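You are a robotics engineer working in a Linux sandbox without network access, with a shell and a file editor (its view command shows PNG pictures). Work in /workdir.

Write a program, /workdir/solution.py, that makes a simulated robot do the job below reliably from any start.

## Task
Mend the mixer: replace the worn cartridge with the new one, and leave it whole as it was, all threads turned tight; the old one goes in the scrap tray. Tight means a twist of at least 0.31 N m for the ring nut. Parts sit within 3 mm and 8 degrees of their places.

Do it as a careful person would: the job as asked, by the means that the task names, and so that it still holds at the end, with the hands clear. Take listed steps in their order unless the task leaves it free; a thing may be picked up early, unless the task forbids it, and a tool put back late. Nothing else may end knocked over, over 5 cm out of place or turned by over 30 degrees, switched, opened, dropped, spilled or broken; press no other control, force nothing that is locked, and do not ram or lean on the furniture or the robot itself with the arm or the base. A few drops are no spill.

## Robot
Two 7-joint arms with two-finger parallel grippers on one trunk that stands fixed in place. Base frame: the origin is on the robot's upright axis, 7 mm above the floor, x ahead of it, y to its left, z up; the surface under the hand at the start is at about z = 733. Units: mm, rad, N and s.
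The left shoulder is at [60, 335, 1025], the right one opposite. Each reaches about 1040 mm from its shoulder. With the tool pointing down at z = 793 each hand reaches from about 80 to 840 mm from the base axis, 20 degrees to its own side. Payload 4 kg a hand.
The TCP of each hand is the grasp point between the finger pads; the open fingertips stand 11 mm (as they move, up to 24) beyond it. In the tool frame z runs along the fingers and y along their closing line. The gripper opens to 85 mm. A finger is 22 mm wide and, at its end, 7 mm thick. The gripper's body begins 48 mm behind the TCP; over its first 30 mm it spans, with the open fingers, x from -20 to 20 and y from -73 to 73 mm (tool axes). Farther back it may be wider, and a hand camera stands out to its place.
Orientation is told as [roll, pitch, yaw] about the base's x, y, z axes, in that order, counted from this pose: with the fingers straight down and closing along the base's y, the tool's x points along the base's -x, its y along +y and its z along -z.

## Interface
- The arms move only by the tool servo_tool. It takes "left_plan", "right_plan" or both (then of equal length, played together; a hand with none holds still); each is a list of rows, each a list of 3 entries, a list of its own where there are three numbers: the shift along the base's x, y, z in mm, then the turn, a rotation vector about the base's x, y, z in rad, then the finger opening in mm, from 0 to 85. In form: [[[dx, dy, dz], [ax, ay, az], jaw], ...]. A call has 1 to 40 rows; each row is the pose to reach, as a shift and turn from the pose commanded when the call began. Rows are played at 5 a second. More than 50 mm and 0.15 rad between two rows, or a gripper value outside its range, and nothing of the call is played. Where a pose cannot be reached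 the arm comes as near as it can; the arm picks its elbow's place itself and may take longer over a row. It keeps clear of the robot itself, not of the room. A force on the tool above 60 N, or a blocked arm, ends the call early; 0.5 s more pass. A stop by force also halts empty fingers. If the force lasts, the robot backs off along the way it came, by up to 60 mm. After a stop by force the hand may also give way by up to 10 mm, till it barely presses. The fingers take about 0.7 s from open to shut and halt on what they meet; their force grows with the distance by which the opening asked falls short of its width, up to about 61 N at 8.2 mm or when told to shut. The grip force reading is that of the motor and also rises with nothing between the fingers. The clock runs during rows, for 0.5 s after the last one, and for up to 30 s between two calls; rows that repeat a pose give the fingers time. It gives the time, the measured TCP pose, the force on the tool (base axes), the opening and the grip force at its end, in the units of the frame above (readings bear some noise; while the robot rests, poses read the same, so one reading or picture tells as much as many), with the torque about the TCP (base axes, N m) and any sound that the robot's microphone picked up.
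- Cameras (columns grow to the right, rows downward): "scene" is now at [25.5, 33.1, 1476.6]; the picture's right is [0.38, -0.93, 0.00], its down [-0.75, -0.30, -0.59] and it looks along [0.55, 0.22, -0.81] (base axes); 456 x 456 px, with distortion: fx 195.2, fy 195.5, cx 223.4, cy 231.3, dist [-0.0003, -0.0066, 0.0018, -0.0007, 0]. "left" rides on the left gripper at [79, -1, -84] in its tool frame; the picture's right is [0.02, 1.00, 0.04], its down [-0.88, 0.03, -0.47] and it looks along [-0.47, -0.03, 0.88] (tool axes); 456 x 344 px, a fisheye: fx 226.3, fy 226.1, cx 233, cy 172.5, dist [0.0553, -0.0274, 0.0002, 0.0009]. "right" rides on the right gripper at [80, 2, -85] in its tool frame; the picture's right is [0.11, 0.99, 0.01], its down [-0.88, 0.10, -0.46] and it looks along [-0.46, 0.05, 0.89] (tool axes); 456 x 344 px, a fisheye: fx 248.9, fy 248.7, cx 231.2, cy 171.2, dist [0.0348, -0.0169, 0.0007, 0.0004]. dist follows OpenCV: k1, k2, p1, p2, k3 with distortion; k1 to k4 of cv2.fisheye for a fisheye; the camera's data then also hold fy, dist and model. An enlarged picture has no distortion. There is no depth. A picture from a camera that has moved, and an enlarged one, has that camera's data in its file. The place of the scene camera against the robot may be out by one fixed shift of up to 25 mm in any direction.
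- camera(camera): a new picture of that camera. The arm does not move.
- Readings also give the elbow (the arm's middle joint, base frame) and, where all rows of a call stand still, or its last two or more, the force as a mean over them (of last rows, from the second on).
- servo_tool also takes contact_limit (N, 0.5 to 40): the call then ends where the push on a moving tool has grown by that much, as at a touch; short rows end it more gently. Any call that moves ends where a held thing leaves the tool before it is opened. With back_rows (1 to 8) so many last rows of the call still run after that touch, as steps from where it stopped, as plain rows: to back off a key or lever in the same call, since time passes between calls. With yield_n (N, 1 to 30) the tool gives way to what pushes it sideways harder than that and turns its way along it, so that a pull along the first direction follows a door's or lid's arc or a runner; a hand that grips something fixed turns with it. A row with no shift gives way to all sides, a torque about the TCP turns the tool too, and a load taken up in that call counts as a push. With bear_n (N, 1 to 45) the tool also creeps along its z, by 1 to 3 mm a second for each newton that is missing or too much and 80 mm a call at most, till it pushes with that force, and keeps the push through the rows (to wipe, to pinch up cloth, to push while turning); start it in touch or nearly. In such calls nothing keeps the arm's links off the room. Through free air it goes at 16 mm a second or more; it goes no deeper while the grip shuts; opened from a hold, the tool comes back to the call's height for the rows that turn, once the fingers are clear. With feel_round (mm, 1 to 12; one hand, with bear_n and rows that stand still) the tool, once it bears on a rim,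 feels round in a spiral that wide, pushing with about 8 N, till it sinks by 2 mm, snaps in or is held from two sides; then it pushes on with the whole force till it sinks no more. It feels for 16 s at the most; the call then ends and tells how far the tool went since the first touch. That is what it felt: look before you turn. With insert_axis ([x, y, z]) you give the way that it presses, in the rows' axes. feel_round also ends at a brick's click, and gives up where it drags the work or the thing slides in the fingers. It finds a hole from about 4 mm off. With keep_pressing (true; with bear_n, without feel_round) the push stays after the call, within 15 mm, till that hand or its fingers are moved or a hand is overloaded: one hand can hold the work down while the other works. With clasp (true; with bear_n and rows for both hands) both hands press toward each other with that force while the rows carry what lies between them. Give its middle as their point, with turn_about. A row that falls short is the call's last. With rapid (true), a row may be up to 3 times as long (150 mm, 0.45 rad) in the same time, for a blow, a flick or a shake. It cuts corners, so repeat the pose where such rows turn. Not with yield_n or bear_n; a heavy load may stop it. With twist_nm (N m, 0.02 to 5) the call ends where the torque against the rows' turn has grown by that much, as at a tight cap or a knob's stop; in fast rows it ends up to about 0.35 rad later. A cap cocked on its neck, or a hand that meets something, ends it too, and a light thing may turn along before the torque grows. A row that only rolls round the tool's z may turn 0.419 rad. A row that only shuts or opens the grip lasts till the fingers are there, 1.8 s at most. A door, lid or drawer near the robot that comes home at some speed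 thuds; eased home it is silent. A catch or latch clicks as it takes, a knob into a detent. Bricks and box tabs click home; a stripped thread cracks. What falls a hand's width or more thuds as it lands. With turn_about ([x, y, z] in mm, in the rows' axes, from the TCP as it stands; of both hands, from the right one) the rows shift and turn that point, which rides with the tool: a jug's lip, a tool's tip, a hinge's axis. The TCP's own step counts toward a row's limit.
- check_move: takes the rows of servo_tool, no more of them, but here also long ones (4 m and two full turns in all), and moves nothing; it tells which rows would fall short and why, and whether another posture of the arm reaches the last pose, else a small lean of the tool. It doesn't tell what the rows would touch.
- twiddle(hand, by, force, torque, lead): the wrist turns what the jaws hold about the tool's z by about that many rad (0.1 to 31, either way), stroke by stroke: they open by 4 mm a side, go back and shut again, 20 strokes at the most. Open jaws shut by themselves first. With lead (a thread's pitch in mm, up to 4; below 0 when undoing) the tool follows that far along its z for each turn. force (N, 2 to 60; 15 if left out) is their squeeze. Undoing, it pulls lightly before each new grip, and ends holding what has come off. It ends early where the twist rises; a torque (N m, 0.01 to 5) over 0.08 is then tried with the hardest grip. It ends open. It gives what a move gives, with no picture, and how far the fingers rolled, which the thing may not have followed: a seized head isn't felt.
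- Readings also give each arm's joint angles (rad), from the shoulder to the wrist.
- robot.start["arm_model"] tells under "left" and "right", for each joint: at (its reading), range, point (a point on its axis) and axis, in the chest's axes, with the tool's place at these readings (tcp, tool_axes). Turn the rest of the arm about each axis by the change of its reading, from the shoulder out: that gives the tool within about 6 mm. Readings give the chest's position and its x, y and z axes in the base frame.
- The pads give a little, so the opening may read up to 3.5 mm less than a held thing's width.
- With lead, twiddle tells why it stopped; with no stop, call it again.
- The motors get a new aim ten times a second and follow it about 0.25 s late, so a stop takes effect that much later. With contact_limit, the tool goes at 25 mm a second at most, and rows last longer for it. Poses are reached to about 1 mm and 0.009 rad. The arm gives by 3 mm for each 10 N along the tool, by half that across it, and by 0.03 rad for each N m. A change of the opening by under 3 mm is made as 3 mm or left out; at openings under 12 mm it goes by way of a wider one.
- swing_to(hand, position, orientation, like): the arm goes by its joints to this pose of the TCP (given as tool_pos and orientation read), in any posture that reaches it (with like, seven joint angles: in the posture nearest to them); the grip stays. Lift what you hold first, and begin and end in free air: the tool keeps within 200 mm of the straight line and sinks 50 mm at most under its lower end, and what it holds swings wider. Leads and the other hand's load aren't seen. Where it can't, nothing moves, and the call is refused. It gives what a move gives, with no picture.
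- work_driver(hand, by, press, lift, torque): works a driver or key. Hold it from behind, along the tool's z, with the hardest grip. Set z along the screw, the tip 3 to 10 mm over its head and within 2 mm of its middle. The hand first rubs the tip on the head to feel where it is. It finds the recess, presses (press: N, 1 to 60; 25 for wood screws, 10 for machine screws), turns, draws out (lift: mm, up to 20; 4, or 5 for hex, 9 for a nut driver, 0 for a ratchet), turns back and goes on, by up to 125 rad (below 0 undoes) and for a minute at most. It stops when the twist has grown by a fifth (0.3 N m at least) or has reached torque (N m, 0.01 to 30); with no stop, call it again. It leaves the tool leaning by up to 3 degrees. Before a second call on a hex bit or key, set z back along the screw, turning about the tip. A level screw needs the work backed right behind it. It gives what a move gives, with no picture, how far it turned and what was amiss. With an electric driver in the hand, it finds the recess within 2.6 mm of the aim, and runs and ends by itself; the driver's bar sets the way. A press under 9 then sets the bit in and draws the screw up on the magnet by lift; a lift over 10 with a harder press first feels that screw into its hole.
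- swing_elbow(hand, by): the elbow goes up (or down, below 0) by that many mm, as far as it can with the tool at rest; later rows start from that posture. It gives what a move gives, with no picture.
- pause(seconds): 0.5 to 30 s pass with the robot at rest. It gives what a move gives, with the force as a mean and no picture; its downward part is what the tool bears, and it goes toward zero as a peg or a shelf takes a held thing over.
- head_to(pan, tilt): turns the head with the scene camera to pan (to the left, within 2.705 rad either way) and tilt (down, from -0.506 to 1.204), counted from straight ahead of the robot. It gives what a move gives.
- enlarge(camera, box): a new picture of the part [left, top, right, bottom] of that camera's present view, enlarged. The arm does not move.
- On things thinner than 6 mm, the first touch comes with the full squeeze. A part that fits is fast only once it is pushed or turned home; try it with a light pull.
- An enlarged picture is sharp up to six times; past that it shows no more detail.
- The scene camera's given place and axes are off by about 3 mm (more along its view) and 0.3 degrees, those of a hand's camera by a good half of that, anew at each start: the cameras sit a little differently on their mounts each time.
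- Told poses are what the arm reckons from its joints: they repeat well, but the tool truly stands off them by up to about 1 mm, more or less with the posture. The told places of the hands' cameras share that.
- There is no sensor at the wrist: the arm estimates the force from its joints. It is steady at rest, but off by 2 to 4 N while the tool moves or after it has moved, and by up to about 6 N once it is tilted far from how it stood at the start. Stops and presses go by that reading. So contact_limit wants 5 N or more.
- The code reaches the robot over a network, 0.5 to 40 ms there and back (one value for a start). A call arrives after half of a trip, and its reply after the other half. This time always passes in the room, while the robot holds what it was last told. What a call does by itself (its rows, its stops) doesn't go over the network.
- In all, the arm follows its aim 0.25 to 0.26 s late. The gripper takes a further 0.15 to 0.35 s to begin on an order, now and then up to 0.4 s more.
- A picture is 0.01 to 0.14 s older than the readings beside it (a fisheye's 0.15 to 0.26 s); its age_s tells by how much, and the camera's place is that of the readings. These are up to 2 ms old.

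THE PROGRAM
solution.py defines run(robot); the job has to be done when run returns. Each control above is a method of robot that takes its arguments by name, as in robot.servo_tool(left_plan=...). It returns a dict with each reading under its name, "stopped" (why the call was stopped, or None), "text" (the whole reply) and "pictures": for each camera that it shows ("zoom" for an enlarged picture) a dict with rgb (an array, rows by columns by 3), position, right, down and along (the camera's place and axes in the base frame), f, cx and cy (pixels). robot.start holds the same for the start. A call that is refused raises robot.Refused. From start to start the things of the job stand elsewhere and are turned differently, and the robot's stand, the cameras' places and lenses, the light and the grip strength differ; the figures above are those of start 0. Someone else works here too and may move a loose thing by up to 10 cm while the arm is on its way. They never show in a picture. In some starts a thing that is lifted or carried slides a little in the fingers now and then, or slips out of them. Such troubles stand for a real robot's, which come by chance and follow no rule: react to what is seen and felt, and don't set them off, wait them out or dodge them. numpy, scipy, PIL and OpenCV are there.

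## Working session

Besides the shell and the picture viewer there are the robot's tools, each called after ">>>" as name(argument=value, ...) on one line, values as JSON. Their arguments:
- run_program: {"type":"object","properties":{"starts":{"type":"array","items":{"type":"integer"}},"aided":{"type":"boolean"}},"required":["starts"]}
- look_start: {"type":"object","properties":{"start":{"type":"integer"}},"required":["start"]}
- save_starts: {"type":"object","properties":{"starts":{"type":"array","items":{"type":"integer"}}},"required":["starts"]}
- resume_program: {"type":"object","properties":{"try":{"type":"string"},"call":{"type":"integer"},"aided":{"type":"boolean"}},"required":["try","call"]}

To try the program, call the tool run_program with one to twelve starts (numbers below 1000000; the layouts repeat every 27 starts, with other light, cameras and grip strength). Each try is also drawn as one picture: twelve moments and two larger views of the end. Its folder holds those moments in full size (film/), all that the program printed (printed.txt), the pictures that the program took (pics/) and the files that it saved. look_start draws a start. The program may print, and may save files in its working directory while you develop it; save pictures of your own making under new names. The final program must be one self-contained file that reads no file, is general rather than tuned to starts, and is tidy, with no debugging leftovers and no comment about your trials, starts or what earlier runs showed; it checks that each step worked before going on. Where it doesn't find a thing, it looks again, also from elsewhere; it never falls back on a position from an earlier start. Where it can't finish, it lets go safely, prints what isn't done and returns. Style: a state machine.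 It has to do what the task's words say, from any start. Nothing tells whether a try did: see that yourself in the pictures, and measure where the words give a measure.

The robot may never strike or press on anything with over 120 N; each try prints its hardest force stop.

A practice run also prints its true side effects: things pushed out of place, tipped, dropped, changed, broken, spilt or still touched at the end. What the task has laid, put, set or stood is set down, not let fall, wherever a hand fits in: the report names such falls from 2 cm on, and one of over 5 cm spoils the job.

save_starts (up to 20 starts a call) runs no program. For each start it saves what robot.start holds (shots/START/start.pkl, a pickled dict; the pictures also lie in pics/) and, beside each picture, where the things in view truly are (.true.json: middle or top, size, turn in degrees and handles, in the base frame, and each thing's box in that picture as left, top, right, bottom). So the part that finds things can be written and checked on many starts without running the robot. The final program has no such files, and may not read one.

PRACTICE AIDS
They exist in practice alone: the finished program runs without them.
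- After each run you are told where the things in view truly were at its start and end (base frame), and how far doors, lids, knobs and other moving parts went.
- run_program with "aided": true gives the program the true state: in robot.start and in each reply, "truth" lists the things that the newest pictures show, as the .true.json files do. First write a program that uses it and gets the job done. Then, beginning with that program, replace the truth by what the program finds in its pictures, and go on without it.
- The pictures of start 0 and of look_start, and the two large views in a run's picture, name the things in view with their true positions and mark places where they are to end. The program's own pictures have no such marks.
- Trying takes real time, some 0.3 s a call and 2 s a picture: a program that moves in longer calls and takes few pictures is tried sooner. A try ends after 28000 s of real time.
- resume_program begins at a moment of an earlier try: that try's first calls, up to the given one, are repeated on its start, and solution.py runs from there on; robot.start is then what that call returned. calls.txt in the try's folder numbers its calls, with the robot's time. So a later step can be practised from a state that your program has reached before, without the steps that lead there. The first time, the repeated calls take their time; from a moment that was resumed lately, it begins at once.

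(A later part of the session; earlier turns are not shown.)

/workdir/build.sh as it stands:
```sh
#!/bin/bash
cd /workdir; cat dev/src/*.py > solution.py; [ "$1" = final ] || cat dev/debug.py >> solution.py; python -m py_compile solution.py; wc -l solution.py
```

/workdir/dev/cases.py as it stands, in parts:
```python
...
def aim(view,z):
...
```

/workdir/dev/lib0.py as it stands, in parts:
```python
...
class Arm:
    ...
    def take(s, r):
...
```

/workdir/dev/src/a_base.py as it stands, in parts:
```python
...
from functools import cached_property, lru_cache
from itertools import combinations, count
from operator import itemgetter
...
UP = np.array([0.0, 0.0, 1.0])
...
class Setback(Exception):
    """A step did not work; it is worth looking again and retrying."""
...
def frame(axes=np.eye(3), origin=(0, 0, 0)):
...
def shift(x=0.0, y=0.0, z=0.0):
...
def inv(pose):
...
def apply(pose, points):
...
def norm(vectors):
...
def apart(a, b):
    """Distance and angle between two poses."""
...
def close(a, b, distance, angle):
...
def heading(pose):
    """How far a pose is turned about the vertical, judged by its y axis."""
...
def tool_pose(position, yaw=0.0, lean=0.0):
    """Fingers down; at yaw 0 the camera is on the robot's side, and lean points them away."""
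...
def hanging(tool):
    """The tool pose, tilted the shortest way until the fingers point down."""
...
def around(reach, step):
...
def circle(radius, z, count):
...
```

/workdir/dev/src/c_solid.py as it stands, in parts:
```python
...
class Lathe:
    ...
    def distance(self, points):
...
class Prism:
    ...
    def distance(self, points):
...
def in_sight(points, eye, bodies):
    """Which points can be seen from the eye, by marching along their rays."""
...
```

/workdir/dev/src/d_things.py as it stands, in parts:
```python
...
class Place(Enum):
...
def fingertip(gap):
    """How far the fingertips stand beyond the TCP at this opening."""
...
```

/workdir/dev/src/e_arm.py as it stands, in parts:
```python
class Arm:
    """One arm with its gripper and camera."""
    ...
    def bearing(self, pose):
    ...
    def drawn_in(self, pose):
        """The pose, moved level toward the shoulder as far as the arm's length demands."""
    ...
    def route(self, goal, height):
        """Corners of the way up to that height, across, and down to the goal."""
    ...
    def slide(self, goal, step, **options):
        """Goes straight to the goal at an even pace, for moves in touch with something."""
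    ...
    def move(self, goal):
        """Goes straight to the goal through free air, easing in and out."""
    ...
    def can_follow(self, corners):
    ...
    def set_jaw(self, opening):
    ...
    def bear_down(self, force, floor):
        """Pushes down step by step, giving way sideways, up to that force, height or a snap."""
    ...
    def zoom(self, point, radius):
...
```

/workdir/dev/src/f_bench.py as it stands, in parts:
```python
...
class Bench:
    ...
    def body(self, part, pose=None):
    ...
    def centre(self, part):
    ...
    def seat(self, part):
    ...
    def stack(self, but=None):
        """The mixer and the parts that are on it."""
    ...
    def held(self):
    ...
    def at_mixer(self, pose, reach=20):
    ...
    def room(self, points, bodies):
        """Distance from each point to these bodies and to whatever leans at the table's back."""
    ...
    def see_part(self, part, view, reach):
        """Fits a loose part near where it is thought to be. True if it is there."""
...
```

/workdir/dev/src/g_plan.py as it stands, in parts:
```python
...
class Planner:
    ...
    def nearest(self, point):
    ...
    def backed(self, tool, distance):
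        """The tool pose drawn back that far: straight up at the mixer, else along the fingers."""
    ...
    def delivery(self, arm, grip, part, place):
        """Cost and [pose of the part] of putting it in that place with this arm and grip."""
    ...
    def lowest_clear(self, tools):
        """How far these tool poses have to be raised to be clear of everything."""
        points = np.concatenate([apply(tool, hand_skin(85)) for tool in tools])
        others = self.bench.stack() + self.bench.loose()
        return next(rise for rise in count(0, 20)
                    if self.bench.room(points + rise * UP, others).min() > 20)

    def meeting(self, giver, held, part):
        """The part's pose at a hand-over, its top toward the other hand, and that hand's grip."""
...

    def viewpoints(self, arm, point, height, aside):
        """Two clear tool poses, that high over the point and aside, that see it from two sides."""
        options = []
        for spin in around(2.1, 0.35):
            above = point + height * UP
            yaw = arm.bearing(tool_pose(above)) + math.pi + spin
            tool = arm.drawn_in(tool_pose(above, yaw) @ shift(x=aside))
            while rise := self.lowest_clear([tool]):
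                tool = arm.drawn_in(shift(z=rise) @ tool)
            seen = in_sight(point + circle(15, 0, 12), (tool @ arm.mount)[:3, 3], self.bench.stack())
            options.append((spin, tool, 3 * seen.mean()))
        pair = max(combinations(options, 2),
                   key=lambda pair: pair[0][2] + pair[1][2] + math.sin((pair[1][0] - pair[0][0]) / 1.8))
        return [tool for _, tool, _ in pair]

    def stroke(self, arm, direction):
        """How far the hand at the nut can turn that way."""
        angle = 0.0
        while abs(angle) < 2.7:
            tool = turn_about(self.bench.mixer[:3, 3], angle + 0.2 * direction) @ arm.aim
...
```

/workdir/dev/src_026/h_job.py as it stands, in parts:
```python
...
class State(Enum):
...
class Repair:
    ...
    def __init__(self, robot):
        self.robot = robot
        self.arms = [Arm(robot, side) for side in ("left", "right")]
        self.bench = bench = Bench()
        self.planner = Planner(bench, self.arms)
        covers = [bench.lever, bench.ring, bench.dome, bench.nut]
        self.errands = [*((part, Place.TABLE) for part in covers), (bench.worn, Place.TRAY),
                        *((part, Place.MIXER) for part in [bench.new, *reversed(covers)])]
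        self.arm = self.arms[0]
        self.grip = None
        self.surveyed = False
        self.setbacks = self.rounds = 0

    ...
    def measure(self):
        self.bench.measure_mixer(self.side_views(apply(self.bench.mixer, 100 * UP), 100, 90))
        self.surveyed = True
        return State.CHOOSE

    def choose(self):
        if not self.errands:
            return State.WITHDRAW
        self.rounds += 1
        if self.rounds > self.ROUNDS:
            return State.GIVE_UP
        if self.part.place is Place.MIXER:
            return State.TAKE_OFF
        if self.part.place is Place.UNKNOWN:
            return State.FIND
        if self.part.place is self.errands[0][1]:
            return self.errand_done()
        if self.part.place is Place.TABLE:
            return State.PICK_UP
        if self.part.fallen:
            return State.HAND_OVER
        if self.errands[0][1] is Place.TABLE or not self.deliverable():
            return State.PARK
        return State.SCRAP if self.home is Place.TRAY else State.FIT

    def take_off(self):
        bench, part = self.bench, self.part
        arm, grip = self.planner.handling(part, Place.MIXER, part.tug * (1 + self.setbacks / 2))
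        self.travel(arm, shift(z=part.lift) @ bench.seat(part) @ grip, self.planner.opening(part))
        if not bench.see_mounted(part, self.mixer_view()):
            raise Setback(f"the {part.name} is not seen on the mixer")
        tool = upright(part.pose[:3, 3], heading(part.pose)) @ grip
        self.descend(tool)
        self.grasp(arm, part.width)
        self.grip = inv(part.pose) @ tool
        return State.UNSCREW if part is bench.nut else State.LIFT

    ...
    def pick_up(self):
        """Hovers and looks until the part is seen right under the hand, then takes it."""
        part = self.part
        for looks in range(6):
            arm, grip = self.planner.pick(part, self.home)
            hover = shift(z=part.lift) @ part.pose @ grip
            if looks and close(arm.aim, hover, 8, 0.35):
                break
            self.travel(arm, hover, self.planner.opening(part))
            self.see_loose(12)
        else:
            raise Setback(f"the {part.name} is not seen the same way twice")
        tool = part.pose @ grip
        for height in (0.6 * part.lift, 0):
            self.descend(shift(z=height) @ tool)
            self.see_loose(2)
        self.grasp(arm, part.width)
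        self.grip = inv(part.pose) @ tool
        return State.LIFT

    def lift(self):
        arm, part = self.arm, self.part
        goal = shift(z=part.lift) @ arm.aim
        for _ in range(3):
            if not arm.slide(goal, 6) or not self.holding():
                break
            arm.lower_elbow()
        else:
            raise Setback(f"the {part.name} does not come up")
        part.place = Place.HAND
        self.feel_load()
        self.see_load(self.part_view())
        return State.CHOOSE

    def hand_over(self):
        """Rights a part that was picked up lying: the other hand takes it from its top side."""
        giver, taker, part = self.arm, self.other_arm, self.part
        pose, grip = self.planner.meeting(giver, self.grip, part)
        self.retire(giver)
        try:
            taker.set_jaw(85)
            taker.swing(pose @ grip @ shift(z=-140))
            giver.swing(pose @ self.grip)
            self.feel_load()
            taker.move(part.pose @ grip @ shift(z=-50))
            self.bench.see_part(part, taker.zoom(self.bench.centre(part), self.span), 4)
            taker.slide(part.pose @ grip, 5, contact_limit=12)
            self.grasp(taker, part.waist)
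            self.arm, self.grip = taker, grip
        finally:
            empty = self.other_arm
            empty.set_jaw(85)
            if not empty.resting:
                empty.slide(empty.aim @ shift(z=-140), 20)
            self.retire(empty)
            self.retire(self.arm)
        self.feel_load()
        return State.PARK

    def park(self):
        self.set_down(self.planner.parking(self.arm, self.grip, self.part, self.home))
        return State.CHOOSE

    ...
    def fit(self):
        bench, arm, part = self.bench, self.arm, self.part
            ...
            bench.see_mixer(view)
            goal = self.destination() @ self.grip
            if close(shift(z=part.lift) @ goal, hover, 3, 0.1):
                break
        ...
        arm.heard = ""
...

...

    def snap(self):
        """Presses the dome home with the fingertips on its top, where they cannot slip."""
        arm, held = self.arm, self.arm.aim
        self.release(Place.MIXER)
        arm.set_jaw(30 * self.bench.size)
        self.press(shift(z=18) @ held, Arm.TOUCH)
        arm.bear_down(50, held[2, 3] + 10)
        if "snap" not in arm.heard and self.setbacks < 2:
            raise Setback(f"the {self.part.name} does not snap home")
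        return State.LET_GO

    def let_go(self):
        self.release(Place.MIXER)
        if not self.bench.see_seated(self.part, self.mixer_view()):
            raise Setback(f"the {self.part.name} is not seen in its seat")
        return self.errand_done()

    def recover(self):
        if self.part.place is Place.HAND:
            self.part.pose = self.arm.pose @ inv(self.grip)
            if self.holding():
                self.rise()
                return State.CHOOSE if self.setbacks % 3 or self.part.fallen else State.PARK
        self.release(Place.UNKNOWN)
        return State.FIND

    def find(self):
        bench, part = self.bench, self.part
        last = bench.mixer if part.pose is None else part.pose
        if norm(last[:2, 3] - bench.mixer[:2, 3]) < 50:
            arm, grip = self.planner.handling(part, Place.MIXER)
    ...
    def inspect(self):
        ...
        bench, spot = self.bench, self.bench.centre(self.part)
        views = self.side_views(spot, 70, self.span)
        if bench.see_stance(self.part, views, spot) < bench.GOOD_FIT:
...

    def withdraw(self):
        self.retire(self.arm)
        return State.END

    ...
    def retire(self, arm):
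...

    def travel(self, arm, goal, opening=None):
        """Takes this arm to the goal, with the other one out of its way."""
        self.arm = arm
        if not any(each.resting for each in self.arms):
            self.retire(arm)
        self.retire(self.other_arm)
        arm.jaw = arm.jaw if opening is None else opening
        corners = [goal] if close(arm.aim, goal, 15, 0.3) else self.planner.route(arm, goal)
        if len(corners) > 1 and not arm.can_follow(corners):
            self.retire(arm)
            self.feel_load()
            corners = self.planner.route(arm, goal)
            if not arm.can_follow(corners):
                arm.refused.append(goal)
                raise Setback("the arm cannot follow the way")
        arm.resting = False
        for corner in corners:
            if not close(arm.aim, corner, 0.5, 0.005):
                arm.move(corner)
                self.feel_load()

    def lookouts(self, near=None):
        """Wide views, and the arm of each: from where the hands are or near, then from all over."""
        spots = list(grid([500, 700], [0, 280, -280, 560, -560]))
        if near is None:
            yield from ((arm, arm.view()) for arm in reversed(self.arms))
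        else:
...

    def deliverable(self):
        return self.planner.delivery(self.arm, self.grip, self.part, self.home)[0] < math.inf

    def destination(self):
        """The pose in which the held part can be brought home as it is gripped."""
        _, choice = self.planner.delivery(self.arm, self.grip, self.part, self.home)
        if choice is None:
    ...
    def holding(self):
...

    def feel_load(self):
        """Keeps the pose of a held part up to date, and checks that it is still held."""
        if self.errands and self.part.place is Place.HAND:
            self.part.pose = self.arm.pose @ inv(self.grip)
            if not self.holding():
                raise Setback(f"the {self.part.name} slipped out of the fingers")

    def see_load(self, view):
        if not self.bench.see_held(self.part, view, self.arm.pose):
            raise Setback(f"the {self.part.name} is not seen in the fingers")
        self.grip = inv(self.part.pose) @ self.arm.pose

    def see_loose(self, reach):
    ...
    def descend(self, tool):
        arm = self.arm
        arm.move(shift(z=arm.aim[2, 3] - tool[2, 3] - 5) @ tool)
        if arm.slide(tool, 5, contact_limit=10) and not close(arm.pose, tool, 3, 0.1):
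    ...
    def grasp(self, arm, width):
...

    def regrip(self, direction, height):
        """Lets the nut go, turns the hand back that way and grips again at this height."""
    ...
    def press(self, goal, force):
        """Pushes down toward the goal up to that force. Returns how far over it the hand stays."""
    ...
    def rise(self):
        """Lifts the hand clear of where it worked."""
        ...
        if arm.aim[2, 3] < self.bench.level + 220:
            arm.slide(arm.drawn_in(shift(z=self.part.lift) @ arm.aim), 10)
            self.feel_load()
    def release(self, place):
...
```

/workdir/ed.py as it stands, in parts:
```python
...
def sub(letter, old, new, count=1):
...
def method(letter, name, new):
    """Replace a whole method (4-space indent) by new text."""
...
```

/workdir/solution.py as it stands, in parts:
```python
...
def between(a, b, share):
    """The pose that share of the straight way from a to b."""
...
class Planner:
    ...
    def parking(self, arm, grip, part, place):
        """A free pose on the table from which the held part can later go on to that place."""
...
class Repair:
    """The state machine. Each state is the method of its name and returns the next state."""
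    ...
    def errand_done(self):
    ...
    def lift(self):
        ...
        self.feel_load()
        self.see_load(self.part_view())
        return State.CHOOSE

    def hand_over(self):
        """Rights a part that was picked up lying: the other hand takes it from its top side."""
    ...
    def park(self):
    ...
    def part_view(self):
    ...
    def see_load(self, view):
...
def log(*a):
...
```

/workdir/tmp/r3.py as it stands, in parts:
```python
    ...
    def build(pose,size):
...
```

View /workdir/tmp/a.png

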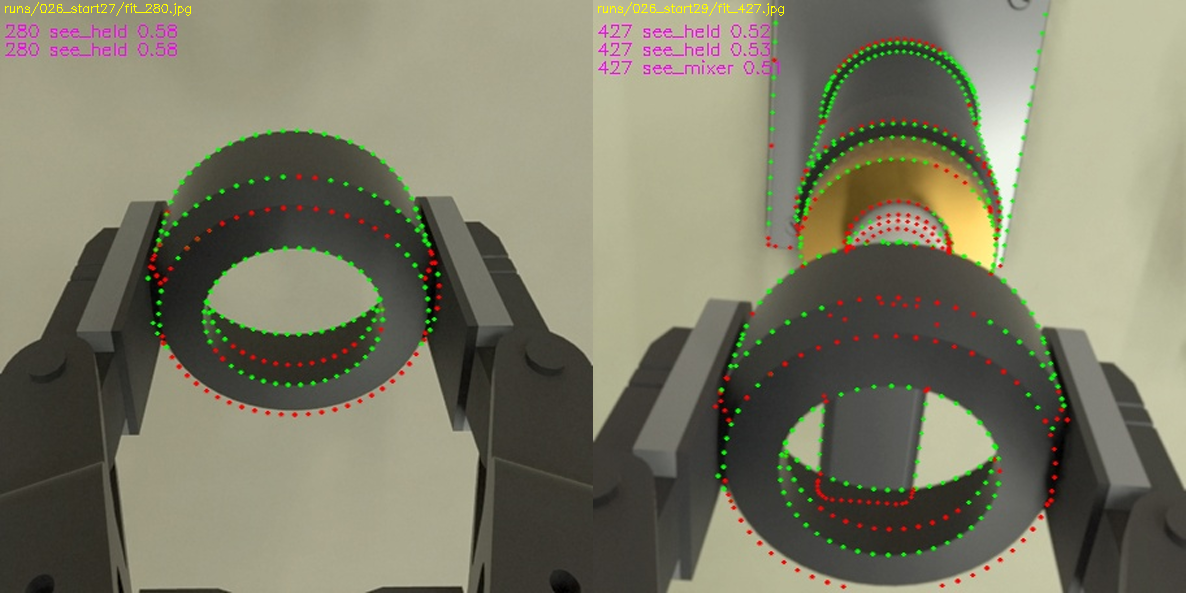

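```bash
cd /workdir && cat > tmp/e2.py <<'E'
import sys; sys.path.insert(0,'/workdir')
from ed import *
sub('a','combinations, count','combinations')
sub('g','''        return next(rise for rise in count(0, 20)
                    if self.bench.room(points + rise * UP, others).min() > 20)
''','''        rise = 0
        while self.bench.room(points + rise * UP, others).min() < 20:
            rise += 20
        return rise
''')
method('g','viewpoints','''
    def viewpoints(self, arm, point, height, aside):
        """Two clear tool poses, that high over the point and aside, that see it from two sides."""
        def option(spin):
            tool = arm.drawn_in(tool_pose(above, outward + spin) @ shift(x=aside))
            while rise := self.lowest_clear([tool]):
                tool = arm.drawn_in(shift(z=rise) @ tool)
            eye = (tool @ arm.mount)[:3, 3]
            return spin, in_sight(point + circle(15, 0, 12), eye, self.bench.stack()).mean(), tool

        def merit(pair):
            (spin_a, seen_a, _), (spin_b, seen_b, _) = pair
            return 3 * (seen_a + seen_b) - abs(spin_a + 1.4) / 3 - abs(spin_b - 1.4) / 3

        above = point + height * UP
        outward = arm.bearing(tool_pose(above)) + math.pi
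        pairs = combinations(map(option, around(2.1, 0.7)), 2)
        return [tool for _, _, tool in max(pairs, key=merit)]
''')
sub('h','self.side_views(apply(self.bench.mixer, 100 * UP), 100, 90)','self.side_views(apply(self.bench.mixer, 100 * UP), 100, 0, 90)')
sub('h','self.side_views(spot, 70, self.span)','self.side_views(spot, 70, 30, self.span)')
method('h','side_views','''
    def side_views(self, point, height, aside, radius):
        """Close views of the point from two sides, with the hand that high over it and aside."""
        arm, views = self.planner.nearest(point), []
        for tool in self.planner.viewpoints(arm, point, height, aside):
            self.travel(arm, tool, 85)
            views.append(arm.zoom(point, radius))
        return views
''')
sub('h','''        self.grip = None
''','''        self.grip = self.first_grip = None      # as it is now, and as the part was taken
''')
sub('h','''        if self.part.fallen:
            return State.HAND_OVER
        if self.errands[0][1] is Place.TABLE or not self.deliverable():
            return State.PARK
''','''        if self.errands[0][1] is Place.TABLE or not self.deliverable():
            return State.HAND_OVER if self.part.fallen else State.PARK
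''')
sub('h','''        self.grasp(arm, part.width)
        self.grip = inv(part.pose) @ tool
''','''        self.take(arm, tool, part.width)
''',2)
sub('h','''            hover = shift(z=part.lift) @ part.pose @ grip
''','''            hover = self.planner.backed(part.pose @ grip, part.lift)
''')
sub('h','''        for height in (0.6 * part.lift, 0):
            self.descend(shift(z=height) @ tool)''','''        for distance in (0.6 * part.lift, 0):
            self.descend(self.planner.backed(tool, distance))''')
sub('h','''        goal = shift(z=part.lift) @ arm.aim
''','''        goal = self.planner.backed(arm.aim, part.lift)
''')
sub('h','''        else:
            raise Setback(f"the {part.name} does not come up")''','''        else:
            part.tug *= 1.5
            raise Setback(f"the {part.name} does not come up")''')
sub('h','part.tug * (1 + self.setbacks / 2))','part.tug)')
method('h','hand_over','''
    def hand_over(self):
        """Rights a part that was picked up lying: the other hand takes it from its top side."""
        giver, taker, part = self.arm, self.other_arm, self.part
        pose, grip = self.planner.meeting(giver, self.grip, part)
        offer, waiting = pose @ self.grip, pose @ grip @ shift(z=-220)
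        self.travel(giver, hanging(offer))
        try:
            giver.move(offer)
            self.follow(taker, hanging(waiting), 85)
            taker.move(waiting)
            taker.move(pose @ grip @ shift(z=-50))
            self.bench.see_part(part, taker.zoom(self.bench.centre(part), self.span), 8)
            tool = frame(pose[:3, :3], part.pose[:3, 3]) @ grip
            taker.move(tool @ shift(z=-45))
            taker.slide(tool, 5, contact_limit=12)
            self.take(taker, tool, part.waist)
        finally:
            empty = self.other_arm
            empty.set_jaw(85)
            if not empty.resting:
                empty.slide(empty.drawn_in(empty.aim @ shift(z=-150)), 20)
                empty.move(hanging(empty.aim))
            self.retire(empty)
            self.arm.move(hanging(self.arm.aim))
        self.feel_load()
        return State.PARK
''')
sub('h','''            goal = self.destination() @ self.grip
            if close(''','''            if not self.deliverable():
                return State.CHOOSE
            goal = self.destination() @ self.grip
            if close(''')
method('h','snap','''
    def snap(self):
        """Presses the dome home with the fingertips on its top, where they cannot slip."""
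        arm, size = self.arm, self.bench.size
        top = apply(self.bench.seat(self.part), (2 * self.part.middle * size + fingertip(30)) * UP)
        tool = tool_pose(top, heading(arm.aim))
        self.release(Place.MIXER)
        arm.set_jaw(30 * size)
        arm.move(shift(z=15) @ tool)
        self.press(tool, Arm.TOUCH)
        arm.bear_down(50, top[2] - 8)
        if "snap" not in arm.heard and self.setbacks < 2:
            raise Setback(f"the {self.part.name} does not snap home")
        return State.LET_GO
''')
method('h','recover','''
    def recover(self):
        if self.part.place is Place.HAND:
            self.arm.set_jaw(self.arm.jaw)
            self.part.pose = self.arm.pose @ inv(self.grip)
            if self.holding():
                self.rise()
                return State.CHOOSE if self.setbacks % 3 else State.PARK
        self.release(Place.UNKNOWN)
        return State.FIND
''')
sub('h','''        if norm(last[:2, 3] - bench.mixer[:2, 3]) < 50:''','''        if bench.at_mixer(last, 50) and self.setbacks % 4:''')
method('h','travel','''
    def travel(self, arm, goal, opening=None):
        """Takes this arm to the goal, with the other one out of its way."""
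        self.arm = arm
        self.retire(self.other_arm)
        self.follow(arm, goal, opening)

    def follow(self, arm, goal, opening):
        """Follows a clear way to the goal, from the arm's rest if its posture does not allow it."""
        corners = [goal]
        arm.jaw = arm.jaw if opening is None else opening
        if not close(arm.aim, goal, 15, 0.3):
            corners = self.planner.route(arm, goal)
            if (arm.contorted and arm.jaw) or not arm.can_follow(corners):
                self.retire(arm)
                self.feel_load()
                corners = self.planner.route(arm, goal)
                if not arm.can_follow(corners):
                    arm.refused.append(goal)
                    raise Setback("the arm cannot follow the way")
        arm.resting = False
        for corner in corners:
            if not close(arm.aim, corner, 0.5, 0.005):
                arm.move(corner)
                self.feel_load()
''')
method('h','deliverable','''
    def deliverable(self):
        """True if the held part has not slid far, and can be brought home as it is gripped."""
        cost, _ = self.planner.delivery(self.arm, self.grip, self.part, self.home)
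        return cost < math.inf and close(self.grip, self.first_grip, 9, 0.5)
''')
method('h','feel_load','''
    def feel_load(self):
        """Keeps the pose of a held part up to date, and checks that it is still held."""
        if not self.bench.held():
            return
        if not self.holding():
            raise Setback(f"the {self.part.name} slipped out of the fingers")
        tips = [(0, side * (self.arm.gap / 2 + 2), fingertip(self.arm.gap)) for side in (-1, 1)]
        while self.bench.body(self.part, inv(self.grip)).distance(tips).max() < 0:
            self.grip = self.grip @ shift(z=-1)     # the fingers are on a thinner piece of it
        self.part.pose = self.arm.pose @ inv(self.grip)
''')
sub('h','''        arm.move(shift(z=arm.aim[2, 3] - tool[2, 3] - 5) @ tool)''','''        arm.move(self.planner.backed(tool, apart(arm.aim, tool)[0] - 5))''')
sub('h','''    def regrip(self''','''    def take(self, arm, tool, width):
        self.grasp(arm, width)
        self.arm = arm
        self.grip = self.first_grip = inv(self.part.pose) @ tool

    def regrip(self''')
sub('h','''arm.slide(arm.drawn_in(shift(z=self.part.lift) @ arm.aim), 10)''','''arm.slide(arm.drawn_in(self.planner.backed(arm.aim, self.part.lift)), 10)''')
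sub('h','''    def withdraw(self):
        self.retire(self.arm)''','''    def withdraw(self):
        self.retire(self.other_arm)
        self.retire(self.arm)''')
E
python tmp/e2.py && ./build.sh && sed -n '/def give_up/,/def withdraw/p' dev/src/h_job.py
```

```text
1964 solution.py
    def give_up(self):
        if self.part.place is Place.HAND and self.holding():
            self.rise()
            self.park()
        elif self.arm.jaw == 0:
            self.release(self.part.place)
        return State.WITHDRAW

    def withdraw(self):
```

```bash
cd /workdir && cat > tmp/e3.py <<'E'
import sys; sys.path.insert(0,'/workdir')
from ed import *
method('h','give_up','''
    def give_up(self):
        """Puts a held part down: in a free place, or else on whatever is under it."""
        arm = self.arm
        if self.bench.held():
            with suppress(Setback):
                self.rise()
                self.park()
        if self.bench.held() and self.holding():
            table = shift(z=self.bench.level - arm.aim[2, 3]) @ arm.aim
            arm.slide(table, 5, contact_limit=Arm.TOUCH)
        if arm.jaw == 0:
            self.release(Place.UNKNOWN if self.bench.held() else self.part.place)
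        return State.WITHDRAW
''')
sub('h','''        self.see_load(self.part_view())
        goal = pose @ self.grip
        arm.move(shift(z=10) @ goal)
''','''        with suppress(Setback):         # unseen, it is put down by feel alone
            self.see_load(self.part_view())
            arm.move(shift(z=10) @ pose @ self.grip)
        goal = pose @ self.grip
''')
E
python tmp/e3.py; cat > dev/drop.py <<'E'

# ==== dev only: let parts fall on purpose, to practise the recovery ====
import random
DROPPED = {}
def _drop_wrap(name):
    f = getattr(Repair, name)
    def g(s):
        rng = DROPPED.setdefault('rng', random.Random(int(s.bench.level * 1e4) + SEED))
        part, arm = s.part, s.arm
        if part.name not in DROPPED and part.name.split()[-1] in WHICH:
            DROPPED[part.name] = 1
            if name == 'park': goal = shift(z=25) @ s.planner.parking(arm, s.grip, part, s.home) @ s.grip
            else: goal = shift(z=part.lift) @ s.destination() @ s.grip
            c = s.planner.route(arm, goal)
            a, b = c[0], c[1]
            arm.move(a)
            if name == 'fit':
                for x in c[1:-2]: arm.move(x)
                a, b = c[-2], c[-3]
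            d = rng.uniform(*DIST)
            p = between(a, b, min(d / max(apart(a, b)[0], 1), 1))
            arm.move(p); log('DROP', part.name, round(d))
            arm.set_jaw(85); arm.set_jaw(85); log('DROPPED', part.name); arm.move(shift(z=30) @ arm.aim); arm.jaw = 0; arm.gap = 0
            s.feel_load()
        return f(s)
    setattr(Repair, name, g)
for _n in ('park', 'scrap', 'fit'): _drop_wrap(_n)
_inspect, _give_up, _init = Repair.inspect, Repair.give_up, Repair.__init__
def _i(s): _inspect(s); return State.PICK_UP
def _g(s):
    _give_up(s); log('PRINT Setback in LOST: LOST'); s.part.place = Place.UNKNOWN
    return s.errand_done()
def _n(s, r): _init(s, r); del s.errands[6:]; s.SETBACKS = 8
Repair.inspect, Repair.give_up, Repair.__init__ = _i, _g, _n
E
./build.sh; cat dev/drop.py >> solution.py; echo "SEED=1; WHICH='lever ring cover nut cartridge'; DIST=(0,90)" >> solution.py
```

```text
1971 solution.py
```

>>> run_program(starts=[54,55,56,57,58,59,60,62,64,65,66,67], aided=true)

```text
start 54: the program ran to its end; ended at 1354 s after 654 calls; force stops 0; side effects: mixer worn was dropped, not set down; mixer cartridge was dropped, not set down; picture: runs/027_start54/film.png
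truly, at the start (base frame, mm): new cartridge middle [726.0, 388.0, 769.0], turned -31.0 degrees; mixer lever middle [646.0, 460.0, 868.0], turned -84.0 degrees; dome cover middle [649.0, 429.0, 840.0], turned -84.0 degrees; scrap tray top [511.0, 220.0, 737.0], turned -85.0 degrees; scrap tray middle [511.0, 220.0, 746.0], turned -85.0 degrees
truly, at the end (base frame, mm): new cartridge middle [782.0, 382.0, 749.0], turned -111.0 degrees; stop ring middle [480.0, 359.0, 737.0], turned -88.0 degrees; mixer lever middle [507.0, 15.0, 748.0], turned -150.0 degrees; ring nut middle [480.0, -120.0, 740.0], turned 111.0 degrees; dome cover middle [380.0, 79.0, 743.0], turned -77.0 degrees; worn cartridge middle [551.0, 406.0, 749.0], turned -143.0 degrees; scrap tray top [511.0, 220.0, 737.0], turned -85.0 degrees
mended

start 55: the program ran to its end; ended at 2063 s after 1117 calls; force stops 0; side effects: mixer dome on the floor; mixer nut was dropped, not set down; picture: runs/027_start55/film.png
truly, at the start (base frame, mm): new cartridge middle [731.0, 19.0, 783.0], turned -36.0 degrees; mixer lever middle [691.0, 154.0, 879.0], turned -87.0 degrees; dome cover middle [692.0, 124.0, 852.0], turned -87.0 degrees; scrap tray top [699.0, -256.0, 752.0], turned -137.0 degrees
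truly, at the end (base frame, mm): new cartridge middle [658.0, 34.0, 763.0], turned -105.0 degrees; stop ring middle [541.0, 139.0, 752.0], turned -83.0 degrees; mixer lever middle [486.0, 15.0, 763.0], turned -150.0 degrees; ring nut middle [692.0, 122.0, 859.0], turned -6.0 degrees; worn cartridge middle [693.0, 122.0, 853.0], turned -87.0 degrees; scrap tray top [699.0, -256.0, 752.0], turned -137.0 degrees
mended

start 56: the program ran to its end; ended at 1846 s after 1086 calls; force stops 0; side effects: none; picture: runs/027_start56/film.png
truly, at the start (base frame, mm): new cartridge middle [595.0, 191.0, 784.0], turned -109.0 degrees; mixer lever middle [695.0, 291.0, 884.0], turned -91.0 degrees; dome cover middle [694.0, 260.0, 856.0], turned -91.0 degrees; scrap tray top [695.0, -48.0, 752.0], turned -85.0 degrees
truly, at the end (base frame, mm): new cartridge middle [578.0, 300.0, 784.0], turned -89.0 degrees; stop ring middle [462.0, 100.0, 752.0], turned -122.0 degrees; mixer lever middle [434.0, 16.0, 763.0], turned -31.0 degrees; ring nut middle [695.0, 258.0, 863.0], turned 0.0 degrees; dome cover middle [541.0, 60.0, 758.0], turned -178.0 degrees; worn cartridge middle [693.0, 258.0, 857.0], turned -93.0 degrees; scrap tray top [695.0, -48.0, 752.0], turned -85.0 degrees
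mended

start 57: the program ran to its end; ended at 1092 s after 625 calls; force stops 0; side effects: none; picture: runs/027_start57/film.png
truly, at the start (base frame, mm): new cartridge middle [571.0, -33.0, 778.0], turned 13.0 degrees; mixer lever middle [701.0, 96.0, 874.0], turned -96.0 degrees; dome cover middle [698.0, 66.0, 847.0], turned -96.0 degrees; scrap tray top [581.0, -167.0, 747.0], turned -170.0 degrees; scrap tray middle [581.0, -167.0, 756.0], turned -170.0 degrees
truly, at the end (base frame, mm): new cartridge middle [698.0, 65.0, 848.0], turned -96.0 degrees; stop ring middle [481.0, 360.0, 748.0], turned 160.0 degrees; mixer lever middle [570.0, 87.0, 758.0], turned -110.0 degrees; ring nut middle [400.0, -81.0, 750.0], turned -133.0 degrees; dome cover middle [461.0, 0.0, 754.0], turned -169.0 degrees; worn cartridge middle [466.0, 93.0, 761.0], turned -140.0 degrees; scrap tray top [581.0, -167.0, 747.0], turned -170.0 degrees
mended

start 58: the program ran to its end; ended at 1236 s after 790 calls; force stops 0; side effects: mixer lever was dropped, not set down; mixer nut was dropped, not set down; mixer worn was dropped, not set down; picture: runs/027_start58/film.png
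truly, at the start (base frame, mm): new cartridge middle [698.0, 134.0, 779.0], turned 69.0 degrees; mixer lever middle [600.0, 260.0, 874.0], turned -91.0 degrees; dome cover middle [600.0, 230.0, 847.0], turned -91.0 degrees; scrap tray top [642.0, 12.0, 748.0], turned -172.0 degrees; scrap tray middle [642.0, 12.0, 759.0], turned -172.0 degrees
truly, at the end (base frame, mm): new cartridge middle [600.0, 229.0, 848.0], turned -90.0 degrees; stop ring middle [480.0, 239.0, 748.0], turned -79.0 degrees; mixer lever middle [450.0, 71.0, 759.0], turned 70.0 degrees; ring nut middle [592.0, 318.0, 751.0], turned 91.0 degrees; dome cover middle [499.0, 0.0, 754.0], turned -56.0 degrees; worn cartridge middle [646.0, 3.0, 764.0], turned -157.0 degrees; scrap tray top [643.0, 11.0, 748.0], turned -172.0 degrees
mended

start 59: the program ran to its end; ended at 1284 s after 827 calls; force stops 0; side effects: none; picture: runs/027_start59/film.png
truly, at the start (base frame, mm): new cartridge middle [501.0, 117.0, 770.0], turned -125.0 degrees; mixer lever middle [638.0, 78.0, 867.0], turned -95.0 degrees; dome cover middle [635.0, 48.0, 839.0], turned -95.0 degrees; scrap tray top [511.0, -147.0, 739.0], turned 48.0 degrees; scrap tray middle [511.0, -147.0, 749.0], turned 48.0 degrees
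truly, at the end (base frame, mm): new cartridge middle [622.0, 54.0, 873.0], turned -98.0 degrees; stop ring middle [511.0, 225.0, 739.0], turned 36.0 degrees; mixer lever middle [429.0, 28.0, 750.0], turned -70.0 degrees; ring nut middle [360.0, 241.0, 741.0], turned -77.0 degrees; dome cover middle [440.0, 181.0, 745.0], turned 39.0 degrees; worn cartridge middle [513.0, -156.0, 754.0], turned -5.0 degrees; scrap tray top [511.0, -147.0, 739.0], turned 48.0 degrees
mended

start 60: the program ran to its end; ended at 1698 s after 925 calls; force stops 0; side effects: mixer stop on the floor; mixer nut was dropped, not set down; picture: runs/027_start60/film.png
truly, at the start (base frame, mm): new cartridge middle [728.0, -106.0, 770.0], turned -142.0 degrees; mixer lever middle [628.0, -72.0, 870.0], turned -84.0 degrees; dome cover middle [632.0, -103.0, 842.0], turned -84.0 degrees; scrap tray top [692.0, -292.0, 738.0], turned -44.0 degrees
truly, at the end (base frame, mm): new cartridge middle [728.0, -106.0, 770.0], turned -142.0 degrees; stop ring middle [999.0, -880.0, 8.0], turned -57.0 degrees; mixer lever middle [453.0, -17.0, 749.0], turned 31.0 degrees; ring nut middle [566.0, -102.0, 757.0], turned 159.0 degrees; dome cover middle [481.0, -120.0, 744.0], turned -79.0 degrees; worn cartridge middle [694.0, -294.0, 774.0], turned -62.0 degrees; scrap tray top [692.0, -292.0, 738.0], turned -44.0 degrees
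mended

start 62: the program ran to its end; ended at 1442 s after 715 calls; force stops 0; side effects: mixer cartridge was dropped, not set down; mixer nut was dropped, not set down; mixer lever was dropped, not set down; picture: runs/027_start62/film.png
truly, at the start (base frame, mm): new cartridge middle [511.0, 18.0, 772.0], turned -30.0 degrees; mixer lever middle [726.0, 202.0, 869.0], turned -97.0 degrees; dome cover middle [723.0, 171.0, 841.0], turned -97.0 degrees; scrap tray top [766.0, -161.0, 740.0], turned -125.0 degrees
truly, at the end (base frame, mm): new cartridge middle [655.0, 260.0, 752.0], turned 35.0 degrees; stop ring middle [461.0, 220.0, 741.0], turned 156.0 degrees; mixer lever middle [450.0, -76.0, 752.0], turned -10.0 degrees; ring nut middle [580.0, 140.0, 743.0], turned 108.0 degrees; dome cover middle [420.0, 60.0, 747.0], turned -149.0 degrees; worn cartridge middle [728.0, 189.0, 858.0], turned -74.0 degrees; scrap tray top [766.0, -161.0, 740.0], turned -125.0 degrees
mended

start 64: the program ran to its end; ended at 2142 s after 1259 calls; force stops 0; side effects: mixer cartridge was dropped, not set down; picture: runs/027_start64/film.png
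truly, at the start (base frame, mm): new cartridge middle [604.0, 321.0, 779.0], turned 75.0 degrees; mixer lever middle [686.0, 381.0, 879.0], turned -93.0 degrees; dome cover middle [684.0, 350.0, 850.0], turned -93.0 degrees; scrap tray top [722.0, 160.0, 746.0], turned -125.0 degrees
truly, at the end (base frame, mm): new cartridge middle [589.0, 352.0, 760.0], turned 36.0 degrees; stop ring middle [618.0, 374.0, 747.0], turned -5.0 degrees; mixer lever middle [504.0, 455.0, 758.0], turned -82.0 degrees; ring nut middle [684.0, 350.0, 848.0], turned -93.0 degrees; dome cover middle [682.0, 336.0, 872.0], turned -59.0 degrees; worn cartridge middle [684.0, 348.0, 852.0], turned -93.0 degrees; scrap tray top [722.0, 160.0, 746.0], turned -125.0 degrees
mended

start 65: the program ran to its end; ended at 1450 s after 876 calls; force stops 0; side effects: mixer cartridge was dropped, not set down; picture: runs/027_start65/film.png
truly, at the start (base frame, mm): new cartridge middle [624.0, 5.0, 776.0], turned 127.0 degrees; mixer lever middle [636.0, 112.0, 874.0], turned -94.0 degrees; dome cover middle [633.0, 82.0, 846.0], turned -94.0 degrees; scrap tray top [481.0, -77.0, 745.0], turned 80.0 degrees; scrap tray middle [481.0, -77.0, 755.0], turned 80.0 degrees
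truly, at the end (base frame, mm): new cartridge middle [656.0, -36.0, 756.0], turned 0.0 degrees; stop ring middle [561.0, 240.0, 745.0], turned 136.0 degrees; mixer lever middle [481.0, 114.0, 756.0], turned -141.0 degrees; ring nut middle [640.0, 175.0, 818.0], turned 52.0 degrees; dome cover middle [441.0, 200.0, 751.0], turned 69.0 degrees; worn cartridge middle [475.0, -84.0, 762.0], turned -45.0 degrees; scrap tray top [481.0, -77.0, 745.0], turned 80.0 degrees
mended

start 66: the program ran to its end; ended at 2042 s after 1117 calls; force stops 0; side effects: mixer dome on the floor; mixer stop on the floor; mixer worn was dropped, not set down; picture: runs/027_start66/film.png
truly, at the start (base frame, mm): new cartridge middle [659.0, 69.0, 768.0], turned -136.0 degrees; mixer lever middle [694.0, 225.0, 864.0], turned -88.0 degrees; dome cover middle [696.0, 195.0, 837.0], turned -88.0 degrees; scrap tray top [708.0, -160.0, 737.0], turned -53.0 degrees; scrap tray middle [708.0, -160.0, 748.0], turned -53.0 degrees
truly, at the end (base frame, mm): new cartridge middle [698.0, 72.0, 751.0], turned 97.0 degrees; mixer lever middle [483.0, 18.0, 748.0], turned -141.0 degrees; ring nut middle [420.0, -100.0, 740.0], turned 83.0 degrees; worn cartridge middle [642.0, 66.0, 750.0], turned 100.0 degrees; scrap tray top [708.0, -160.0, 737.0], turned -53.0 degrees
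mended

start 67: the program ran to its end; ended at 902 s after 510 calls; force stops 0; side effects: mixer lever was dropped, not set down; mixer cartridge was dropped, not set down; mixer worn was dropped, not set down; mixer nut was dropped, not set down; picture: runs/027_start67/film.png
truly, at the start (base frame, mm): new cartridge middle [637.0, 19.0, 765.0], turned -86.0 degrees; mixer lever middle [631.0, 169.0, 861.0], turned -96.0 degrees; dome cover middle [628.0, 139.0, 834.0], turned -96.0 degrees; scrap tray top [698.0, -135.0, 734.0], turned -119.0 degrees
truly, at the end (base frame, mm): new cartridge middle [628.0, 138.0, 835.0], turned -96.0 degrees; stop ring middle [482.0, 280.0, 734.0], turned -93.0 degrees; mixer lever middle [495.0, 15.0, 745.0], turned -30.0 degrees; ring nut middle [520.0, 200.0, 737.0], turned 149.0 degrees; dome cover middle [481.0, -101.0, 741.0], turned 142.0 degrees; worn cartridge middle [705.0, -138.0, 751.0], turned -109.0 degrees; scrap tray top [698.0, -135.0, 734.0], turned -119.0 degrees
mended
```

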